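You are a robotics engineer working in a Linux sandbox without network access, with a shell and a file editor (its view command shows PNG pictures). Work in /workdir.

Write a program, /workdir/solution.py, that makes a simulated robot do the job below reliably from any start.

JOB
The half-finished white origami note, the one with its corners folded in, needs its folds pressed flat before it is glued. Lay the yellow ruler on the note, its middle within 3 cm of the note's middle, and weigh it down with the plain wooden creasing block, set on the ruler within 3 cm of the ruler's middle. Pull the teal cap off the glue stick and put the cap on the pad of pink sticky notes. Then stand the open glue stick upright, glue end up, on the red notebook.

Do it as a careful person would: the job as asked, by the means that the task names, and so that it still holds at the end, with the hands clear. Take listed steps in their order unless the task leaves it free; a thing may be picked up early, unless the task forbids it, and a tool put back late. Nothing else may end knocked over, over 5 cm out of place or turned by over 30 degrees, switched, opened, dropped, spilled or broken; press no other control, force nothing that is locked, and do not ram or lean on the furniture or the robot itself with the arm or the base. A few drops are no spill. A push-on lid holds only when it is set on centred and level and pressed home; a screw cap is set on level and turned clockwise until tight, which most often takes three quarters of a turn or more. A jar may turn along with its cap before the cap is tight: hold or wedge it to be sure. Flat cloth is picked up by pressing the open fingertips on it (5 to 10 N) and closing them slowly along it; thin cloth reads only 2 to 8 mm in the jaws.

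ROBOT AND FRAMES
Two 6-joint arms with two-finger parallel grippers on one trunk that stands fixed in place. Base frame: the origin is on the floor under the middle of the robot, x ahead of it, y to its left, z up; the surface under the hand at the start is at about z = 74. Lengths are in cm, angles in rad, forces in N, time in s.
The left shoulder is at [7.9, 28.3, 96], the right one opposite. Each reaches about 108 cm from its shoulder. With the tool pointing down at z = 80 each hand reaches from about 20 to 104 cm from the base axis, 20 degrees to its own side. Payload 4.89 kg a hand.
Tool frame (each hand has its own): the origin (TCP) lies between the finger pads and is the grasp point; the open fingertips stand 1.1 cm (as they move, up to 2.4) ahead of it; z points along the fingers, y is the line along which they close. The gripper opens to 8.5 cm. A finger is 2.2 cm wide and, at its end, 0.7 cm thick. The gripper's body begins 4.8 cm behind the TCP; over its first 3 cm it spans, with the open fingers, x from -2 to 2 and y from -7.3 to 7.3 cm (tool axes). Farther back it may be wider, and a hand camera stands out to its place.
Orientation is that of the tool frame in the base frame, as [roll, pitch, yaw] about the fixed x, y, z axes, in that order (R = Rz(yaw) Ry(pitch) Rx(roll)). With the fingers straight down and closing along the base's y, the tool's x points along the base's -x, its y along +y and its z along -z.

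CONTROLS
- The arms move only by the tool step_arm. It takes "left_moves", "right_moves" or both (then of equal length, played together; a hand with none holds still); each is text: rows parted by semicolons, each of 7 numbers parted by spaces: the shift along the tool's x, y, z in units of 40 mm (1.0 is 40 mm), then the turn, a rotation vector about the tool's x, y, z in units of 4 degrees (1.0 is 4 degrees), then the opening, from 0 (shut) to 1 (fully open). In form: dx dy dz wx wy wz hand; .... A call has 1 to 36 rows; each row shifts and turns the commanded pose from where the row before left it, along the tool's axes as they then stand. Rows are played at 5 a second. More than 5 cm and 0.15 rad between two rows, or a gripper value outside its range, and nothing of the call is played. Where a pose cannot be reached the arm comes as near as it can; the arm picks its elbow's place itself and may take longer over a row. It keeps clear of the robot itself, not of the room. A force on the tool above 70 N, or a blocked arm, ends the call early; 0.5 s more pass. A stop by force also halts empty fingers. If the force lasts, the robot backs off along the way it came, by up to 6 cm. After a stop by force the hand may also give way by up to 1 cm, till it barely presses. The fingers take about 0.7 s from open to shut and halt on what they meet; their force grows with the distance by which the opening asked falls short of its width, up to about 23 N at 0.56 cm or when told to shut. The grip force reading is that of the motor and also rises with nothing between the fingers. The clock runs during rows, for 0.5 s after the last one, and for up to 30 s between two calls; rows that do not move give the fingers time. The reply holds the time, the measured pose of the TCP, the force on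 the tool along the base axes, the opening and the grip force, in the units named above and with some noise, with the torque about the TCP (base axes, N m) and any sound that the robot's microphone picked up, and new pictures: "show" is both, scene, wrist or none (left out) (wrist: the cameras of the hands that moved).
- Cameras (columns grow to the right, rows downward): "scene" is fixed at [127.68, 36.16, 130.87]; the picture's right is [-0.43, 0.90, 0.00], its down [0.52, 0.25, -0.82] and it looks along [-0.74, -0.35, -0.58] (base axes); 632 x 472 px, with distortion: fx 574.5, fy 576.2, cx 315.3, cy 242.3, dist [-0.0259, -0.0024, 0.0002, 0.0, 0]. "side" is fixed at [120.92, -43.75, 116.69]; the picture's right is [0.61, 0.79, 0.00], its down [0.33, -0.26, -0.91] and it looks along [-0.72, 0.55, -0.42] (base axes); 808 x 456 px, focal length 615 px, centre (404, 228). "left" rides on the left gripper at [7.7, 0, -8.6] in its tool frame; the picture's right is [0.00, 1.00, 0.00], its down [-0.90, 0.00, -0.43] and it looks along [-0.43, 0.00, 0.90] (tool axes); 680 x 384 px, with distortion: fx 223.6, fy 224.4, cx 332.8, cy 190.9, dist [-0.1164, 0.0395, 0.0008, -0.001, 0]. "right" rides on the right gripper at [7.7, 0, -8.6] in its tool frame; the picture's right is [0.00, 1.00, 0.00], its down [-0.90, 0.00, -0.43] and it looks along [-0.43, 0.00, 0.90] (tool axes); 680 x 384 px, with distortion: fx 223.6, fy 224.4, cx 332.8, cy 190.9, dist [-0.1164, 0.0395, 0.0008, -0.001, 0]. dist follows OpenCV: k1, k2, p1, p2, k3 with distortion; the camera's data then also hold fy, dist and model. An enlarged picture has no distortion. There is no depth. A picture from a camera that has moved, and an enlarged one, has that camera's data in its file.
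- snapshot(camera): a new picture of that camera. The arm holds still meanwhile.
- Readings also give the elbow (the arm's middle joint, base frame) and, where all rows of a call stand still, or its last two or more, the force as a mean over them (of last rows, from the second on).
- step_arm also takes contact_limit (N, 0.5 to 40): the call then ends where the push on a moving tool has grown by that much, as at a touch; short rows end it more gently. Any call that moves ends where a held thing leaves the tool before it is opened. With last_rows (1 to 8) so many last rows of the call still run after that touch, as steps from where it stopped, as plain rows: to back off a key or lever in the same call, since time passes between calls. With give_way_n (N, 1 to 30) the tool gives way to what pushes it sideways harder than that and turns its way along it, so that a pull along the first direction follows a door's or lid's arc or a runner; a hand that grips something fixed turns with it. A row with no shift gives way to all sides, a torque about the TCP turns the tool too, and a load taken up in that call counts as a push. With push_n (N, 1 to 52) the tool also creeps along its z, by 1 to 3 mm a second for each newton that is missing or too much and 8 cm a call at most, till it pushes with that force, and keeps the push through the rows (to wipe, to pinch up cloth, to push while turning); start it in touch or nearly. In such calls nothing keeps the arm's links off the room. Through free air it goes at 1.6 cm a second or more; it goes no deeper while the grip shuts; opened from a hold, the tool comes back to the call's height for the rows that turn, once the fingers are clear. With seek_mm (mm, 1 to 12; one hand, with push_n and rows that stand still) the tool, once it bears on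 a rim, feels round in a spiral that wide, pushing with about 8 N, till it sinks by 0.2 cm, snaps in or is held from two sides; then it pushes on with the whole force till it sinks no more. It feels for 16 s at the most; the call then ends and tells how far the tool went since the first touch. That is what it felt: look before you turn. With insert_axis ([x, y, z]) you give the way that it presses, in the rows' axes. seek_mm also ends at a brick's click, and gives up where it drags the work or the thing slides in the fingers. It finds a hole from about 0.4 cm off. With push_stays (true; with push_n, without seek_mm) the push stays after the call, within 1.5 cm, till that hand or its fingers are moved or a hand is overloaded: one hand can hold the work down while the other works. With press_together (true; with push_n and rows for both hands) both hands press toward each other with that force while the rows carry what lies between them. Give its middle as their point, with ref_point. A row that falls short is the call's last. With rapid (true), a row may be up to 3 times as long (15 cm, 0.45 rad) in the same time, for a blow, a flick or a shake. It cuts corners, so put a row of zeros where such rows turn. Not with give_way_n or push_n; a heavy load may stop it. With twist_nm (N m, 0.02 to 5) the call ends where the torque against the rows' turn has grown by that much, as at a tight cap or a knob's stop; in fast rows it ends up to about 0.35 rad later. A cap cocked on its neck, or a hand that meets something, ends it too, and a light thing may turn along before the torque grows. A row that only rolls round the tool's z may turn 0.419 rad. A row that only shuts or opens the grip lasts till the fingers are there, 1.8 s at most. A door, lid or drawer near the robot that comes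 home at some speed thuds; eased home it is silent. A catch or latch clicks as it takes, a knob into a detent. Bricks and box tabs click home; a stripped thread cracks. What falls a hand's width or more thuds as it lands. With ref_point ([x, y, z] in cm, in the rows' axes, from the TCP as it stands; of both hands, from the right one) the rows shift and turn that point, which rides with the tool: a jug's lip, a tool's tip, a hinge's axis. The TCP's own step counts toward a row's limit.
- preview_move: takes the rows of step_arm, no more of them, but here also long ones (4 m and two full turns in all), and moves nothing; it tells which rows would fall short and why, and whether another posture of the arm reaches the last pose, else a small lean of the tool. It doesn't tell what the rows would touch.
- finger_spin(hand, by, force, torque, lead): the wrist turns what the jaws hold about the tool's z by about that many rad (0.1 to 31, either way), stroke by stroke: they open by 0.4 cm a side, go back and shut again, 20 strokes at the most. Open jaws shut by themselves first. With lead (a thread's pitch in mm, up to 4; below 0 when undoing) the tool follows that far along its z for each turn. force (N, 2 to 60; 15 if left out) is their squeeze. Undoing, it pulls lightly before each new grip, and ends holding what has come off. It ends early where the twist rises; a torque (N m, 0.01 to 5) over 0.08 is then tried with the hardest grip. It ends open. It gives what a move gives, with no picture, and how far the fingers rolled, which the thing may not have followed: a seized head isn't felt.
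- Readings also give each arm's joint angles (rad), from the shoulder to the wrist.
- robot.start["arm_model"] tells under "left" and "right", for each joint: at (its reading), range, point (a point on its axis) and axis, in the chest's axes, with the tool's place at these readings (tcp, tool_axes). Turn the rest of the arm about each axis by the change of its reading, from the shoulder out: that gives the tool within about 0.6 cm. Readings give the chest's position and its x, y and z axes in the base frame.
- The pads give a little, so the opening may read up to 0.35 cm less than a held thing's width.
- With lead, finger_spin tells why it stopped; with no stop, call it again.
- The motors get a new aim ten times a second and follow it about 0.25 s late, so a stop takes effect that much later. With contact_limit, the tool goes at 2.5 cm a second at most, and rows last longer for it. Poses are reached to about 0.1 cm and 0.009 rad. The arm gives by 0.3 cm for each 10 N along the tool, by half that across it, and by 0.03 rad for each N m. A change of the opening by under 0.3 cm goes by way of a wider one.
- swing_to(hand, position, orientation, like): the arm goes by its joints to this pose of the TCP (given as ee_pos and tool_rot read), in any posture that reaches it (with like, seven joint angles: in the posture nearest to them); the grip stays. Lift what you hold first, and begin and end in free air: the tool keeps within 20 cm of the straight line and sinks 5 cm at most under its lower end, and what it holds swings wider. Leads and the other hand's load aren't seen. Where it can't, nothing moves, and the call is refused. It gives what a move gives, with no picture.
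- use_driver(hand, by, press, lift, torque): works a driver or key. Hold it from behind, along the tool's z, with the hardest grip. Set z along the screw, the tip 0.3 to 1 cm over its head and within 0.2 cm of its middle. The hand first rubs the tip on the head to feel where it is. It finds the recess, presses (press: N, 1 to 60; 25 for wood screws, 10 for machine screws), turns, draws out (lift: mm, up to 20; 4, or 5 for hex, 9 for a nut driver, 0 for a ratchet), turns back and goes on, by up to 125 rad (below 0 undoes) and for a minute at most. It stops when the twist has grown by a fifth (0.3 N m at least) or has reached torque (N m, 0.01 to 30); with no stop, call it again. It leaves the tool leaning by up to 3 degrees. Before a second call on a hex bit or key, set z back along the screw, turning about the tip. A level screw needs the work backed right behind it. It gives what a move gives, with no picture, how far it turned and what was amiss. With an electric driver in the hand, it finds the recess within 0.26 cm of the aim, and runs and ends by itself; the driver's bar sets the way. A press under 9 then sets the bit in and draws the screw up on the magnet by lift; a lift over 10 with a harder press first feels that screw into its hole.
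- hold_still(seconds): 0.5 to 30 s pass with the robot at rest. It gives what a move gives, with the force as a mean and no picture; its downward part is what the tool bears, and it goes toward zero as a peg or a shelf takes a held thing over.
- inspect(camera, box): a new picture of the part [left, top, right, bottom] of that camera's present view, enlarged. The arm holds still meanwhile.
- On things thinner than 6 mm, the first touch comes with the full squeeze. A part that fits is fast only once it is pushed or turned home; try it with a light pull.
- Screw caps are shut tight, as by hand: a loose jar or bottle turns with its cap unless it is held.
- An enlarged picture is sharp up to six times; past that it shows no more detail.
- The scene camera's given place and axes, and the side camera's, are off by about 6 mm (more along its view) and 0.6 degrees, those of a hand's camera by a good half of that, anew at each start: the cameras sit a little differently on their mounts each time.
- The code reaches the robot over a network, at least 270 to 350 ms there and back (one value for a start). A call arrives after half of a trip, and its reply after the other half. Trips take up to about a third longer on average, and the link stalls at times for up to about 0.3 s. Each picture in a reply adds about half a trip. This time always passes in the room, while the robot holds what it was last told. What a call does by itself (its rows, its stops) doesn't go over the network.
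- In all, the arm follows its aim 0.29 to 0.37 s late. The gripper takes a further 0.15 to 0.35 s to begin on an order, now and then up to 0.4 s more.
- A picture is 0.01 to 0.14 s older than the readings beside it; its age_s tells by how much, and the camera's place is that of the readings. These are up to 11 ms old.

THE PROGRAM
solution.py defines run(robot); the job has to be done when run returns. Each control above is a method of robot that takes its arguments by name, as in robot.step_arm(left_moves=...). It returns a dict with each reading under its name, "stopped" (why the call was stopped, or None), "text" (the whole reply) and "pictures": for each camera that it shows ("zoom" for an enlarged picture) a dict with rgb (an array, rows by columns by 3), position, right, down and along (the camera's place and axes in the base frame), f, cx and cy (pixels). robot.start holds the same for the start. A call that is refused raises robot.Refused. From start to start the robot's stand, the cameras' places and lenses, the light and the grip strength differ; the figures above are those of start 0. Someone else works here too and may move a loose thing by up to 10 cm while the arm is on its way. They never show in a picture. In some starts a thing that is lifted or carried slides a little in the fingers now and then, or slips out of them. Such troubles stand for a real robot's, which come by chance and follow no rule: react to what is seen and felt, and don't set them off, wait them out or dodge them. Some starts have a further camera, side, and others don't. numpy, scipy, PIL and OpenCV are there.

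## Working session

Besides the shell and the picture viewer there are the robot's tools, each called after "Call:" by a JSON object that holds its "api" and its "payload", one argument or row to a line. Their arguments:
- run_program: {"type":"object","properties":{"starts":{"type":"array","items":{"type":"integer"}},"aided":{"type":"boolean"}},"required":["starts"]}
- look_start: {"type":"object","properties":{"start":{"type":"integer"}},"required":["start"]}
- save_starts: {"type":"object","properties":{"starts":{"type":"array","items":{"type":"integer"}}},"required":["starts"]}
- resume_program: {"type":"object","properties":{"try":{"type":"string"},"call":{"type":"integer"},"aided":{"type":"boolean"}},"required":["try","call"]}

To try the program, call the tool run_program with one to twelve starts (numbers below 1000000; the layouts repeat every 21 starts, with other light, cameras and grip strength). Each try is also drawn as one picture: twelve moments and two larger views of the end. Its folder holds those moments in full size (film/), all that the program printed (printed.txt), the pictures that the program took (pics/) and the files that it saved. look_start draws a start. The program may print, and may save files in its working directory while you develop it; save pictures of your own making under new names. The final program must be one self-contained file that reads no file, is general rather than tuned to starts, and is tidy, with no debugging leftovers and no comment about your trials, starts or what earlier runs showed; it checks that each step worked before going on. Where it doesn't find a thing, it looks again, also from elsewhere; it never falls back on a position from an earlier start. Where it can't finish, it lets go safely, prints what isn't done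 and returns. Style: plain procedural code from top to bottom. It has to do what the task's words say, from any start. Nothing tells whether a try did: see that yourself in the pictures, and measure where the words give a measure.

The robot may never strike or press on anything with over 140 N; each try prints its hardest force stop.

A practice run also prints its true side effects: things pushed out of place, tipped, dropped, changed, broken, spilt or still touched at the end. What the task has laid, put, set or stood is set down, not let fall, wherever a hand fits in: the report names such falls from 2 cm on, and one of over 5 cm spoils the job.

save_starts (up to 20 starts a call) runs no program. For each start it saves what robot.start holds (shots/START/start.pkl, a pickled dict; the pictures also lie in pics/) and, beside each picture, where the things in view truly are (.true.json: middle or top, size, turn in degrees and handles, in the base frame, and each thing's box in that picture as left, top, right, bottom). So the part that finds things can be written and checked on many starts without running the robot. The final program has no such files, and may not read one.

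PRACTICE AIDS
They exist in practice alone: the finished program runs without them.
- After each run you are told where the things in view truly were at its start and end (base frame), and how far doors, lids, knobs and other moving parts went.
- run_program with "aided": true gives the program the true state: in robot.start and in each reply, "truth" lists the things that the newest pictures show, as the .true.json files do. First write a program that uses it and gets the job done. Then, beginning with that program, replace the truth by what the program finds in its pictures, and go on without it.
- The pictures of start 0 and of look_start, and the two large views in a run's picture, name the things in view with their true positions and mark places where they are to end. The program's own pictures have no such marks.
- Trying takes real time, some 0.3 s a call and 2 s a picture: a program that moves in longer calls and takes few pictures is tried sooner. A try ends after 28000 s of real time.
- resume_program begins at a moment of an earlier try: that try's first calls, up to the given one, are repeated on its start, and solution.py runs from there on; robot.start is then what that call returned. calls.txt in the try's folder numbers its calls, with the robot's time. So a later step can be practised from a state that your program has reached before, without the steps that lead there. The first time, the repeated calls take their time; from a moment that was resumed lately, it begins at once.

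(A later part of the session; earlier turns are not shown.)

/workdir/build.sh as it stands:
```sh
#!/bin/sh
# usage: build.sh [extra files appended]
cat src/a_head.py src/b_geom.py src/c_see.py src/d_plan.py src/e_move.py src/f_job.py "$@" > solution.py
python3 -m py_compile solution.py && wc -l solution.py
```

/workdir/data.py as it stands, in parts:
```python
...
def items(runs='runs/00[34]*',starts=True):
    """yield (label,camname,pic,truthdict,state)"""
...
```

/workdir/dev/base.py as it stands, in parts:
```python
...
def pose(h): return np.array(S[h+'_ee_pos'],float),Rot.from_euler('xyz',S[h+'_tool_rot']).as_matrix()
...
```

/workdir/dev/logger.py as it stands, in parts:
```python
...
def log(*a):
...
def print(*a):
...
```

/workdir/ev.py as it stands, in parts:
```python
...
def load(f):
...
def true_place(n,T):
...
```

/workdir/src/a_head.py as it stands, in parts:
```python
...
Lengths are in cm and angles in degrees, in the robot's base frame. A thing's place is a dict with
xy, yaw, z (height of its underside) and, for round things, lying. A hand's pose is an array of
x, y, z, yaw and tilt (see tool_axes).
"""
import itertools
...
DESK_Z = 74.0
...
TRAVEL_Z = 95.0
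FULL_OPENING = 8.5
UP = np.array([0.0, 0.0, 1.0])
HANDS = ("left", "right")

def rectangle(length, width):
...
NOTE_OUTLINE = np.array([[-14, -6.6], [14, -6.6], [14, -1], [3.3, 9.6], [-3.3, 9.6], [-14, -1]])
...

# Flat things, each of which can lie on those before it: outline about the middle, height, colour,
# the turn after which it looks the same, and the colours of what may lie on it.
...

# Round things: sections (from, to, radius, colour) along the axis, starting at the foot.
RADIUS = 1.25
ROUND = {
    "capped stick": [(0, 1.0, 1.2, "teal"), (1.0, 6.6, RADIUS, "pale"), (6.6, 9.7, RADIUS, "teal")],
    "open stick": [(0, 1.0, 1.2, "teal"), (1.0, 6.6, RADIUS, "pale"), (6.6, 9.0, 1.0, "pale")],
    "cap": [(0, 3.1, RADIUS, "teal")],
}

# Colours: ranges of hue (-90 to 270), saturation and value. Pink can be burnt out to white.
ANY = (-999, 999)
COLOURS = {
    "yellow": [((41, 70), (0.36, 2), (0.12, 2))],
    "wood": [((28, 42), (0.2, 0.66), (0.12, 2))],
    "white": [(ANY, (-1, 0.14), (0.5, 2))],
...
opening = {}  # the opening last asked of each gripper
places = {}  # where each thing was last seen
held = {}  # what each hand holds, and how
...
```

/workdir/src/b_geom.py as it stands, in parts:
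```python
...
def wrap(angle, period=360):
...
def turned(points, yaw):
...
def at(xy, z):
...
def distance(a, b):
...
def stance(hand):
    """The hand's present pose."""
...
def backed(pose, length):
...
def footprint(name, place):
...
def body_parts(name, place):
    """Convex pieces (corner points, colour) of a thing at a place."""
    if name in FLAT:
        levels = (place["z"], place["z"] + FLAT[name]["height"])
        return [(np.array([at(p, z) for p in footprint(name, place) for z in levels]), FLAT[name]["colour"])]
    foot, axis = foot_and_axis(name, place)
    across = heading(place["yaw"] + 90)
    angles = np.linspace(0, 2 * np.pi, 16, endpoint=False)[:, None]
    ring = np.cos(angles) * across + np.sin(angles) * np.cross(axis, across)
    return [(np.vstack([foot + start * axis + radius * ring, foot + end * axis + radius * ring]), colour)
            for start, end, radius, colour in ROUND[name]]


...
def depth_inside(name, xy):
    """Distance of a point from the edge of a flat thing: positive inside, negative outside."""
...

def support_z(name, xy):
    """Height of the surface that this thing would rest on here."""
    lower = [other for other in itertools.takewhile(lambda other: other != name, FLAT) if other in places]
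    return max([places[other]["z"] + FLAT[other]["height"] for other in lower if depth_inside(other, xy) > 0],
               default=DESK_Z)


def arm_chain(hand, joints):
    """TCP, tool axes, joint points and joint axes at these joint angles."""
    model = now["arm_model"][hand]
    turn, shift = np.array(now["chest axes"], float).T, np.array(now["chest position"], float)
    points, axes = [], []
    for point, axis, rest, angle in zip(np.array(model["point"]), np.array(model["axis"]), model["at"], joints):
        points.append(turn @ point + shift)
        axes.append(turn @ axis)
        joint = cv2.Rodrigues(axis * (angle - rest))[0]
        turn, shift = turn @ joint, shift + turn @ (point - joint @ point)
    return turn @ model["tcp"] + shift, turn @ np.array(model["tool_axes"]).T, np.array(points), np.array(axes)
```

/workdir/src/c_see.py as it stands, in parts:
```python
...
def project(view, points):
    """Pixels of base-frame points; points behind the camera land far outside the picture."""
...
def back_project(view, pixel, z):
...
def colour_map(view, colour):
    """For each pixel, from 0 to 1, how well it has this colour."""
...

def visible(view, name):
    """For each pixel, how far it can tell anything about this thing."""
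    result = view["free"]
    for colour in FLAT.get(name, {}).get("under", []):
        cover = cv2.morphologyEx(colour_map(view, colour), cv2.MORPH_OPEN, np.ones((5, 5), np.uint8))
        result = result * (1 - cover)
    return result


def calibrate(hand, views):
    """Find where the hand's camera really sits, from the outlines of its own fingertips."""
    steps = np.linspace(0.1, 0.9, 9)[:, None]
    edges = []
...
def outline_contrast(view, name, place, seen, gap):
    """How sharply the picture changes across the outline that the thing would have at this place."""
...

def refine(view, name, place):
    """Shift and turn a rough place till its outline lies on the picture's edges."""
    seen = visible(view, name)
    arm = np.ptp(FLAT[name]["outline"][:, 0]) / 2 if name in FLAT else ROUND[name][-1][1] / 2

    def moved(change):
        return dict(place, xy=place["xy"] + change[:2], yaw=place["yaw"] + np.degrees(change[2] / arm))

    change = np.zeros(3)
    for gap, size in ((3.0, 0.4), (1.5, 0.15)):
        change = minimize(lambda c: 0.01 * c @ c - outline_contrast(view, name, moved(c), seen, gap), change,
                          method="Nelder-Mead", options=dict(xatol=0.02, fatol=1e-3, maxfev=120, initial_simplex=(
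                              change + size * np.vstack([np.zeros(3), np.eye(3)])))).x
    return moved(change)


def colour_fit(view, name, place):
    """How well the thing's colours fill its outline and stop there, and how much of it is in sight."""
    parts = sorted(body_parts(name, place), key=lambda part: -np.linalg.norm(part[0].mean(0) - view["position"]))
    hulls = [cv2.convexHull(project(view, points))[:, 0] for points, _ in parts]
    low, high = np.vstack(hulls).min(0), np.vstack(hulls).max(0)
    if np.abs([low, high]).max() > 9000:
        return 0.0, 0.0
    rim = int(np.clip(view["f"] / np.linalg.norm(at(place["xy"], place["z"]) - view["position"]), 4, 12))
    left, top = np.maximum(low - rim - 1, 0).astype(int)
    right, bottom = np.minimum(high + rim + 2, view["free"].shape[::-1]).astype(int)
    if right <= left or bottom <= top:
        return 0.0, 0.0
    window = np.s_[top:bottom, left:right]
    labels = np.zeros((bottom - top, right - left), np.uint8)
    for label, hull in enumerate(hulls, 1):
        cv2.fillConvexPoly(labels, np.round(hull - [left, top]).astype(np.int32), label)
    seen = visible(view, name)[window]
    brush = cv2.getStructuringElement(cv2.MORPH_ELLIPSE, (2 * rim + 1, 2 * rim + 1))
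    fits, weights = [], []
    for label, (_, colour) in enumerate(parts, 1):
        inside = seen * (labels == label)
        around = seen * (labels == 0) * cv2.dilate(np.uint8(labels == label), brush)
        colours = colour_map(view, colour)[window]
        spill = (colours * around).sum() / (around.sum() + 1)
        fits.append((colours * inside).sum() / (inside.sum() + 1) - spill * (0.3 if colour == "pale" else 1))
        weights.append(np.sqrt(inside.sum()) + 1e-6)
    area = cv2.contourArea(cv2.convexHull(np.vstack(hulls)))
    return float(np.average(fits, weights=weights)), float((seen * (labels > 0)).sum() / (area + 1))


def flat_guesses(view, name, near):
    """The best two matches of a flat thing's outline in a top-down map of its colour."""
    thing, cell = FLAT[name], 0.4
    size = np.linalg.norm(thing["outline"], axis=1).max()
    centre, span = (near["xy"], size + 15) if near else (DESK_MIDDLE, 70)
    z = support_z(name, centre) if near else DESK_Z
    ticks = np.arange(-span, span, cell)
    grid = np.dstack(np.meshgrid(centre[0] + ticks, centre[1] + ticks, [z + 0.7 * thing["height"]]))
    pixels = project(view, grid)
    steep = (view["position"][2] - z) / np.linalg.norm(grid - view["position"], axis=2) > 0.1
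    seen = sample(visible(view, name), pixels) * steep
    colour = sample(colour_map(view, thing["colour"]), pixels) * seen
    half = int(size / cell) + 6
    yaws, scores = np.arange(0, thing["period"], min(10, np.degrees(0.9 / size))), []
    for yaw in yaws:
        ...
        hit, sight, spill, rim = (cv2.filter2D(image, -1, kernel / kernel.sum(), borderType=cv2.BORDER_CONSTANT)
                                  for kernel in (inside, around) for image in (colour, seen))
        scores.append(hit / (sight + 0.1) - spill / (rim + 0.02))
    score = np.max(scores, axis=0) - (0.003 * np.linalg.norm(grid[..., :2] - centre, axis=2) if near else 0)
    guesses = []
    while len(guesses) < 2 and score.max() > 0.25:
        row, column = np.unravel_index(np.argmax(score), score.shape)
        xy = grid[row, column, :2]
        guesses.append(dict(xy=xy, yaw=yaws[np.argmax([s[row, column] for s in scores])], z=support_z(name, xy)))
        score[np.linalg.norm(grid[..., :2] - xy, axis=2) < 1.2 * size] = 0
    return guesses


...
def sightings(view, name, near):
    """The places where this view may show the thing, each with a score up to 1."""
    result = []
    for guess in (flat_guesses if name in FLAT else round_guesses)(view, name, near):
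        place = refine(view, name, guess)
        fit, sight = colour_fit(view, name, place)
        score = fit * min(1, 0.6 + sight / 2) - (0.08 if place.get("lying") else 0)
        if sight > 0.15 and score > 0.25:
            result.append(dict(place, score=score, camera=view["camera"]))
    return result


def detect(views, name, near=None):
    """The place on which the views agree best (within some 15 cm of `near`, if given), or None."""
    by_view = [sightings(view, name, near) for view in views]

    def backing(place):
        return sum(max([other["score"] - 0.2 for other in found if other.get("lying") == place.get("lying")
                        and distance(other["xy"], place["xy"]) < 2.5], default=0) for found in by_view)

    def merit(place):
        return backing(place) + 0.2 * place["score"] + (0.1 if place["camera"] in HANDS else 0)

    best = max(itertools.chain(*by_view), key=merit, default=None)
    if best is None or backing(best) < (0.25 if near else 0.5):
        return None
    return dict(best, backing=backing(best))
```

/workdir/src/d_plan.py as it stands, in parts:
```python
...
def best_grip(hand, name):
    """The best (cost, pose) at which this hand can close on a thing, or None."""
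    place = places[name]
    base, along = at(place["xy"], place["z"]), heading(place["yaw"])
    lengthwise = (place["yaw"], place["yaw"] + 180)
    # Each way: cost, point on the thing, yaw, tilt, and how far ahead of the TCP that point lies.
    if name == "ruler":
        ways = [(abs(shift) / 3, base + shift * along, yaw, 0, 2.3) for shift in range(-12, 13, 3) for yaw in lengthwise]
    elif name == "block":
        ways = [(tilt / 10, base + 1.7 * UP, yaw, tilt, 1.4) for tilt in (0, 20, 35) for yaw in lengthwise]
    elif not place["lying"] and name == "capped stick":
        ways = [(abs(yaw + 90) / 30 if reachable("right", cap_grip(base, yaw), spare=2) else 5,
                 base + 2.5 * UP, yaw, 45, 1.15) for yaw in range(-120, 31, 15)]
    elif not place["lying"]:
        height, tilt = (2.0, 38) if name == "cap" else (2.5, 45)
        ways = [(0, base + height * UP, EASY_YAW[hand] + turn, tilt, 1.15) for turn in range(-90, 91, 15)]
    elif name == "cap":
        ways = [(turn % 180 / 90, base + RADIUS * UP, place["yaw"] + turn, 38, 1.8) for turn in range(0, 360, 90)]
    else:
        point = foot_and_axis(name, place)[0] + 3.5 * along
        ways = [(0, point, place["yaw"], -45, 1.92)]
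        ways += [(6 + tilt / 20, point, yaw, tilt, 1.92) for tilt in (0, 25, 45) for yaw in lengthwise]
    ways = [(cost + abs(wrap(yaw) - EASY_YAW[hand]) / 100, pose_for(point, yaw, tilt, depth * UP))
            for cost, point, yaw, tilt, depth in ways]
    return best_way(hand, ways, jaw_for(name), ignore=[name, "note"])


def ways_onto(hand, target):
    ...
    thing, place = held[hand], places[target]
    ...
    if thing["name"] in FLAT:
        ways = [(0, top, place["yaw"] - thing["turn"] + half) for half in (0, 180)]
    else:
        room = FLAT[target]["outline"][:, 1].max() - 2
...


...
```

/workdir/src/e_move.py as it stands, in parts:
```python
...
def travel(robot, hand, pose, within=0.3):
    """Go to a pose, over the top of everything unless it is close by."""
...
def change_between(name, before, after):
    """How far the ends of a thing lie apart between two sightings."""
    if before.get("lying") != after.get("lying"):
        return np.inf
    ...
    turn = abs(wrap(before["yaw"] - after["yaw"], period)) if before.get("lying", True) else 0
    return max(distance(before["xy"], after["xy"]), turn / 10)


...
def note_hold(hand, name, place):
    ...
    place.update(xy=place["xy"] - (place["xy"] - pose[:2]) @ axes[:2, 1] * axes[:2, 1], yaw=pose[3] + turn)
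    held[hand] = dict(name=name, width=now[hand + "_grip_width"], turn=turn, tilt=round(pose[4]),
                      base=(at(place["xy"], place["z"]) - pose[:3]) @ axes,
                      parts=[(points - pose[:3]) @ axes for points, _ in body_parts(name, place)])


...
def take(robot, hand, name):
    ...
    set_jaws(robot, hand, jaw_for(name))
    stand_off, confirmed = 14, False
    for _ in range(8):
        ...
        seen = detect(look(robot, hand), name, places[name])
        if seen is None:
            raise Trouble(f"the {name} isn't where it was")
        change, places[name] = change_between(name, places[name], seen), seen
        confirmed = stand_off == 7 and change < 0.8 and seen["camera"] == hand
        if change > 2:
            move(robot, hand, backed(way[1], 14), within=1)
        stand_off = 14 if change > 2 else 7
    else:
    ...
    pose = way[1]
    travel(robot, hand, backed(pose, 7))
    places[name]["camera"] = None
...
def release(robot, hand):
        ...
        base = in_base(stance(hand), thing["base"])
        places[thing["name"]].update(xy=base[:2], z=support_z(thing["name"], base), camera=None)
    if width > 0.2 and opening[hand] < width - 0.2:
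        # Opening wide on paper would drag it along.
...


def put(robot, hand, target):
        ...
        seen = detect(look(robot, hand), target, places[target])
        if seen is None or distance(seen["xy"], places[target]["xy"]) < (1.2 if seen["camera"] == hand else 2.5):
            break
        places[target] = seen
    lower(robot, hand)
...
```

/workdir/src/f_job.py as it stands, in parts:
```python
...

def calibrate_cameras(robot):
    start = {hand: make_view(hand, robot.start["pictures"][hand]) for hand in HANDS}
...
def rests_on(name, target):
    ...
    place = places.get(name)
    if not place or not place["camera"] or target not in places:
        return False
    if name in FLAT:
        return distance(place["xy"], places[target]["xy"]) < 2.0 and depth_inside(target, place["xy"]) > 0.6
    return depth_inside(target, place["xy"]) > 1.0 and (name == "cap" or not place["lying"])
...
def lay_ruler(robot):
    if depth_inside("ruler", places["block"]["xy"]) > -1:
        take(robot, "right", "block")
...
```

View /workdir/v.png

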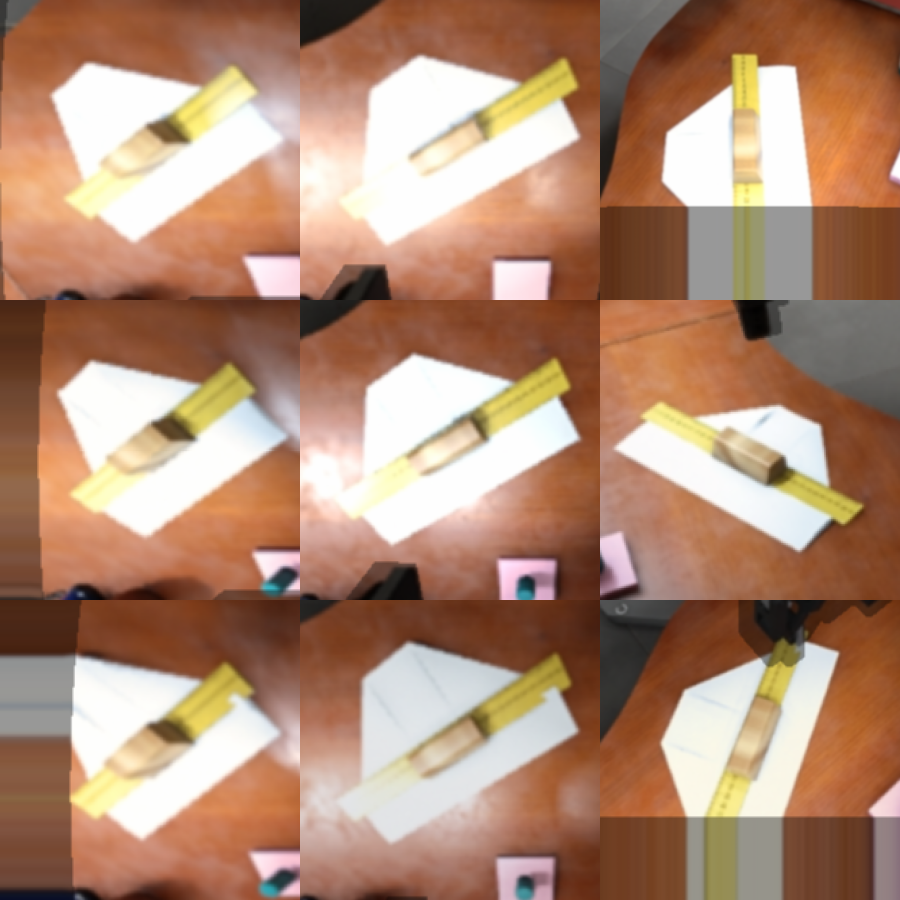

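```bash
cd /workdir; python3 - <<'E'
def sub(f,*pairs):
    s=open('src/'+f).read()
    for a,b in pairs:
        assert s.count(a)==1,(f,a,s.count(a))
        s=s.replace(a,b)
    open('src/'+f,'w').write(s)
def between(f,a,b,new):
    s=open('src/'+f).read();i=s.index(a);j=s.index(b,i) if b else len(s)
    open('src/'+f,'w').write(s[:i]+new+s[j:])
open('ed.py','w').write('''def sub(f,*pairs):
    s=open('src/'+f).read()
    for a,b in pairs:
        assert s.count(a)==1,(f,a,s.count(a))
        s=s.replace(a,b)
    open('src/'+f,'w').write(s)
def between(f,a,b,new):
    s=open('src/'+f).read();i=s.index(a);j=s.index(b,i) if b else len(s)
    open('src/'+f,'w').write(s[:i]+new+s[j:])
''')
between('a_head.py','# Flat things','# Round things','''# Flat things: outline about the middle, height, colour, and the turn after which they look the same.
FLAT = {
    "note": dict(outline=NOTE_OUTLINE, height=0.2, colour="white", period=360),
    "notebook": dict(outline=rectangle(21.0, 15.5), height=1.3, colour="red", period=180),
    "pad": dict(outline=rectangle(7.6, 7.6), height=1.0, colour="pink", period=90),
    "ruler": dict(outline=rectangle(31.2, 3.4), height=0.35, colour="yellow", period=180),
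    "block": dict(outline=rectangle(8.3, 3.1), height=2.3, colour="wood", period=180),
}

''')
sub('a_head.py',
('''saturation and value. Pink can be burnt out to white.''','''saturation and value. A second range is the colour in glare.'''),
('''[((41, 70), (0.36, 2), (0.12, 2))]''','''[((41, 70), (0.36, 2), (0.12, 2)), ((47, 70), (0.17, 2), (0.85, 2))]'''),
('''[((28, 42), (0.2, 0.66), (0.12, 2))]''','''[((28, 42), (0.2, 0.66), (0.12, 2)), ((30, 46), (0.13, 0.4), (0.85, 2))]'''),
('''places = {}  # where each thing was last seen''','''places = {}  # where each thing was last seen, in the order of their laying down'''),
('''for round things, lying.''','''for round things, lying; for the ruler, slope.
'''),('''slope.
 A hand's pose is an array of
x, y, z, yaw and tilt (see tool_axes).''','''slope.
A hand's pose is an array of x, y, z, yaw and tilt (see tool_axes).'''))
between('b_geom.py','def support_z','def arm_chain','''def laid_before(name):
    return list(itertools.takewhile(lambda other: other != name, places))


def support_z(name, xy):
    """Height of the surface that this thing would rest on here."""
    return max([places[other]["z"] + FLAT[other]["height"] for other in laid_before(name)
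                if other in FLAT and depth_inside(other, xy) > 0], default=DESK_Z)


def settled(name, place):
    """The place at the height of what is under it. The ruler may lie aslant on something."""
    if name != "ruler":
        return dict(place, z=support_z(name, place["xy"]))
    marks = np.linspace(*np.sort(FLAT[name]["outline"][:2, 0]), 21)
    heights = np.array([max(support_z(name, place["xy"] + turned([mark, side], place["yaw"])) for side in (-1, 1))
                        for mark in marks])
    z, slope = min(((max(heights - slope * marks), slope) for slope in np.linspace(-0.16, 0.16, 33)),
                   key=lambda line: line[0] + 0.1 * abs(line[1]))
    return dict(place, z=z, slope=slope)


''')
sub('b_geom.py',('''        levels = (place["z"], place["z"] + FLAT[name]["height"])
        return [(np.array([at(p, z) for p in footprint(name, place) for z in levels]), FLAT[name]["colour"])]
''','''        thing = FLAT[name]
        bottom = np.column_stack([footprint(name, place), place["z"] + place.get("slope", 0) * thing["outline"][:, 0]])
        return [(np.vstack([bottom, bottom + thing["height"] * UP]), thing["colour"])]
'''))
between('c_see.py','def visible','def calibrate','''def visible(view, name):
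    """For each pixel, how far it can tell anything about this thing, which others may lie on."""
    result = view["free"]
    for other, colour in (("ruler", "yellow"), ("block", "wood"), ("cap", "teal")):
        if name in FLAT and other in places and name in laid_before(other) \\
                and depth_inside(name, places[other]["xy"]) > -(15 if other == "ruler" else 4):
            cover = cv2.morphologyEx(colour_map(view, colour), cv2.MORPH_OPEN, np.ones((5, 5), np.uint8))
            result = result * (1 - cover)
    return result


''')
between('c_see.py','def refine','def colour_fit','''def refine(view, name, place):
    """Shift and turn a rough place till its outline lies on the picture's edges."""
    seen = visible(view, name)
    arm = np.ptp(FLAT[name]["outline"][:, 0]) / 2 if name in FLAT else ROUND[name][-1][1] / 2

    def moved(change):
        return dict(place, xy=place["xy"] + change[:2], yaw=place["yaw"] + np.degrees(change[2] / arm))

    for gap, size in ((3.0, 0.4), (1.5, 0.15)):
        if name in FLAT:
            pixel, place = project(view, at(place["xy"], place["z"])), settled(name, place)
            place["xy"] = back_project(view, pixel, place["z"])
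        simplex = size * np.vstack([np.zeros(3), np.eye(3)])
        place = moved(minimize(lambda c: 0.01 * c @ c - outline_contrast(view, name, moved(c), seen, gap), simplex[0],
                               method="Nelder-Mead",
                               options=dict(xatol=0.02, fatol=1e-3, maxfev=120, initial_simplex=simplex)).x)
    return place


''')
sub('c_see.py',('''z=support_z(name, xy)))
        score''','''z=z))
        score'''),
('''    z = support_z(name, centre) if near else DESK_Z
''','''    z = near["z"] if near else DESK_Z
'''),
('''            result.append(dict(place, score=score, camera=view["camera"]))
''','''            span = np.linalg.norm(at(place["xy"], place["z"]) - view["position"])
            weight = ((score - 0.2) / span) ** 2 * (1 if view["camera"] in HANDS else 0.4)
            result.append(dict(place, score=score, weight=weight, camera=view["camera"]))
'''))
between('c_see.py','def detect',None,'''def detect(views, name, near=None):
    """The place on which the views agree best (within some 15 cm of `near`, if given), or None."""
    by_view = [sorted(sightings(view, name, near), key=lambda place: -place["score"]) for view in views]

    def agreeing(place):
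        alike = [[other for other in found if other.get("lying") == place.get("lying")
                  and distance(other["xy"], place["xy"]) < 2.5] for found in by_view]
        return [found[0] for found in alike if found]

    def backing(group):
        return sum((place["score"] - 0.2) * (1 if place["camera"] in HANDS else 0.8) for place in group)

    group = max(map(agreeing, itertools.chain(*by_view)), key=backing, default=[])
    if backing(group) < (0.2 if near else 0.5):
        return None
    xy = np.average([place["xy"] for place in group], axis=0, weights=[place["weight"] for place in group])
    return dict(max(group, key=lambda place: place["weight"]), xy=xy, backing=backing(group))
''')
sub('d_plan.py',('''        ways = [(abs(shift) / 3, base + shift * along, yaw, 0, 2.3) for shift in range(-12, 13, 3) for yaw in lengthwise]
''','''        slant = np.degrees(np.arctan(place["slope"]))
        ways = [(abs(shift) / 3, base + shift * (along + place["slope"] * UP), yaw, tilt, 2.3)
                for shift in range(-12, 13, 3) for yaw, tilt in zip(lengthwise, (slant, -slant))]
'''),
('''        ways = [(0, top, place["yaw"] - thing["turn"] + half) for half in (0, 180)]
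''','''        yaws = [wrap(place["yaw"] - thing["turn"] + half) for half in (0, 180)]
        ways = [(abs(yaw - stance(hand)[3]) / 40, top, yaw) for yaw in yaws]
'''))
sub('e_move.py',('''turn=turn, tilt=round(pose[4]),
''','''turn=turn,
                      tilt=0 if name == "ruler" else round(pose[4]),
'''),
('''        places[thing["name"]].update(xy=base[:2], z=support_z(thing["name"], base), camera=None)
''','''        place = dict(places.pop(thing["name"]), xy=base[:2], yaw=stance(hand)[3] + thing["turn"], camera=None)
        places[thing["name"]] = settled(thing["name"], place)
'''),
('''    """How far the ends of a thing lie apart between two sightings."""''','''    """How much two sightings of a thing differ in what matters for gripping it."""'''),
('''    return max(distance(before["xy"], after["xy"]), turn / 10)
''','''    shift = turned(after["xy"] - before["xy"], -after["yaw"]) * [0.5 if name == "ruler" else 1, 1]
    return max(np.linalg.norm(shift), turn / 10)
'''))
sub('f_job.py',('''    if not place or not place["camera"] or target not in places:
''','''    if not place or not place["camera"] or target not in laid_before(name):
'''),
('''< 2.0 and depth''','''< 2.2 and depth'''),
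('''    if depth_inside("ruler", places["block"]["xy"]) > -1:''','''    if "ruler" in laid_before("block") and depth_inside("ruler", places["block"]["xy"]) > -1:'''))
E
cat > reg.py <<'E'
"""re-run the logged detections; usage: reg.py glob [names]"""
from ev import *
import re,multiprocessing as mp
def job(a):
    f,names=a
    V,T=load(f);out=[]
    for n,mode in names:
        if len(sys.argv)>2 and n not in sys.argv[2].split(','): continue
        tp=true_place(n,T)
        p=detect(V,n,places.get(n) if mode=='near' else None)
        if tp is None: continue
        out.append((f,n,'survey' if len(V)==3 else 'carry' if held else 'close',p,tp))
    return out
if __name__=='__main__':
    jobs={}
    for run in sorted(glob.glob(sys.argv[1])):
        for m in re.finditer(r'^DET (\d+) (.*?) (near|glob)',open(run+'/log.txt').read(),re.M):
            jobs.setdefault('%s/look%03d.pkl'%(run,int(m[1])),[]).append((m[2],m[3]))
    cv2.setNumThreads(1)
    R=sum(mp.Pool(2).map(job,jobs.items(),1),[])
    G={}
    for f,n,k,p,tp in R:
        e=distance(p['xy'],tp['xy']) if p else np.nan
        G.setdefault((n,k),[]).append((e,p['backing'] if p else np.nan))
        if not e<1.0 or p.get('lying')!=tp.get('lying'): print(f[5:-4],n,k,p and ('%s %.2f %s s%.2f b%.2f %s'%(p['xy']-tp['xy'],e,p['camera'],p['score'],p['backing'],p.get('lying',''))))
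    for k,v in sorted(G.items()):
        v=np.array(v);print(k,len(v),'err med %.2f max %.2f  backing min %.2f med %.2f'%(np.nanmedian(v[:,0]),np.nanmax(v[:,0]),np.nanmin(v[:,1]),np.nanmedian(v[:,1])))
E
time OMP_NUM_THREADS=1 OPENBLAS_NUM_THREADS=1 python3 reg.py 'runs/005_start[13]'
```

```text
005_start1/look107 notebook carry [ 1.37 -0.67] 1.52 left s0.65 b0.85 
005_start1/look110 notebook carry [ 2.05 -0.66] 2.15 left s0.63 b0.83 
005_start3/look097 notebook carry [-0.89  1.15] 1.45 scene s0.85 b0.52 
('block', 'close') 4 err med 0.24 max 0.45  backing min 0.93 med 0.94
('block', 'survey') 11 err med 0.27 max 0.65  backing min 1.26 med 1.47
('cap', 'survey') 4 err med 0.16 max 0.50  backing min 0.91 med 1.16
('capped stick', 'close') 6 err med 0.15 max 0.33  backing min 0.47 med 0.80
('capped stick', 'survey') 7 err med 0.35 max 0.37  backing min 1.08 med 1.32
('note', 'carry') 2 err med 0.34 max 0.47  backing min 0.94 med 0.96
('note', 'survey') 11 err med 0.28 max 0.38  backing min 1.70 med 1.74
('notebook', 'carry') 3 err med 1.52 max 2.15  backing min 0.52 med 0.83
('notebook', 'survey') 11 err med 0.27 max 0.88  backing min 1.49 med 1.65
('open stick', 'close') 4 err med 0.18 max 0.33  backing min 0.90 med 0.94
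('open stick', 'survey') 4 err med 0.16 max 0.25  backing min 1.50 med 1.59
('pad', 'carry') 2 err med 0.17 max 0.20  backing min 0.56 med 0.81
('pad', 'survey') 11 err med 0.11 max 0.14  backing min 1.58 med 1.76
('ruler', 'carry') 2 err med 0.79 max 0.81  backing min 0.89 med 0.98
('ruler', 'close') 4 err med 0.30 max 0.49  backing min 1.17 med 1.22
('ruler', 'survey') 11 err med 0.28 max 0.99  backing min 1.19 med 1.29
real	2m9.445s
user	3m59.788s
sys	0m2.284s
```

```bash
cd /workdir; python3 - <<'E'
from ed import *
sub('e_move.py',('''        if seen is None or distance(seen["xy"], places[target]["xy"]) < (1.2 if seen["camera"] == hand else 2.5):
            break
''','''        if seen is None:
            break
        leeway = 1.3 if seen["camera"] == hand and target != "notebook" else 2.8
        if distance(seen["xy"], places[target]["xy"]) < leeway:
            break
'''))
E
cat > t5.py <<'E'
from ev import *
for k in (23,28,30,32,34,37,39,42,211,246,251):
    V,T=load('runs/005_start14/look%03d.pkl'%k)
    if k<200:
        places['block'].update(xy=np.array([80.,7]),yaw=90,z=74.);places['ruler']=places.pop('ruler')
    for n in('ruler','block'):
        tp=true_place(n,T);p=detect(V,n,places[n])
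        print(k,n,p and '%s z%.2f sl%.2f yaw%.0f %s s%.2f b%.2f'%(p['xy']-tp['xy'],p['z'],p.get('slope',0),p['yaw'],p['camera'],p['score'],p['backing']),end=' | ')
    print()
E
python3 t5.py; ./build.sh dev/logger.py
```

```text
23 ruler [0.88 0.12] z75.93 sl0.12 yaw12 right s0.86 b1.91 | 23 block [ 0.12 -0.56] z74.00 sl0.00 yaw94 right s0.62 b0.94 | 
28 ruler [1.63 0.29] z75.93 sl0.12 yaw12 right s0.90 b1.26 | 28 block [-0.23 -0.27] z74.00 sl0.00 yaw89 right s0.53 b0.61 | 
30 ruler [3.67 0.78] z76.10 sl0.13 yaw12 right s0.88 b0.68 | 30 block [-0.24 -0.45] z74.00 sl0.00 yaw95 right s0.38 b0.44 | 
32 ruler [3.8 0.8] z75.93 sl0.12 yaw12 right s0.88 b0.68 | 32 block [-0.23  0.01] z74.00 sl0.00 yaw83 scene s0.53 b0.27 | 
34 ruler [2.85 0.57] z75.93 sl0.12 yaw12 right s0.91 b0.71 | 34 block [-0.48  2.13] z74.00 sl0.00 yaw96 right s0.40 b0.46 | 
37 ruler [ 0.01 -0.05] z75.68 sl0.10 yaw12 right s0.93 b1.29 | 37 block [-0.32 -0.28] z74.00 sl0.00 yaw88 right s0.51 b0.58 | 
39 ruler [-0.2  -0.05] z75.68 sl0.10 yaw13 right s0.95 b1.31 | 39 block [-0.36 -0.25] z74.00 sl0.00 yaw93 right s0.53 b0.60 | 
42 ruler [-0.25 -0.11] z75.68 sl0.10 yaw12 right s0.94 b1.30 | 42 block [0.97 1.38] z74.00 sl0.00 yaw66 right s0.52 b0.59 | 
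211 ruler [-0.26 -0.07] z74.20 sl0.00 yaw121 right s0.50 b1.17 | 211 block [-0.08 -0.17] z74.00 sl0.00 yaw90 right s0.74 b1.43 | 
246 ruler [-0.17 -0.11] z74.20 sl0.00 yaw121 left s0.72 b1.10 | 246 block [-0.42 -0.02] z74.55 sl0.00 yaw121 right s0.62 b1.46 | 
251 ruler [-0.08 -0.07] z74.20 sl0.00 yaw120 right s0.62 b0.74 | 251 block [-0.2   0.18] z74.55 sl0.00 yaw120 right s0.72 b1.00 | 
1064 solution.py
```

```bash
cd /workdir; python3 - <<'E'
from ed import *
sub('e_move.py',('stand_off, confirmed = 14, False','stand_off, confirmed = FAR_LOOK, False'),
('confirmed = stand_off == 7 and','confirmed = stand_off == CLOSE_LOOK and'),
('backed(way[1], 14)','backed(way[1], FAR_LOOK)'),
('stand_off = 14 if change > 2 else 7','stand_off = FAR_LOOK if change > 2 else CLOSE_LOOK'),
('travel(robot, hand, backed(pose, 7))','travel(robot, hand, backed(pose, CLOSE_LOOK), within=0.2)'))
sub('a_head.py',('FULL_OPENING = 8.5\n','FULL_OPENING = 8.5\nFAR_LOOK, CLOSE_LOOK = 15, 9  # how far short of a grip the hand stops to look\n'))
E
./build.sh dev/logger.py
```

```text
1065 solution.py
```

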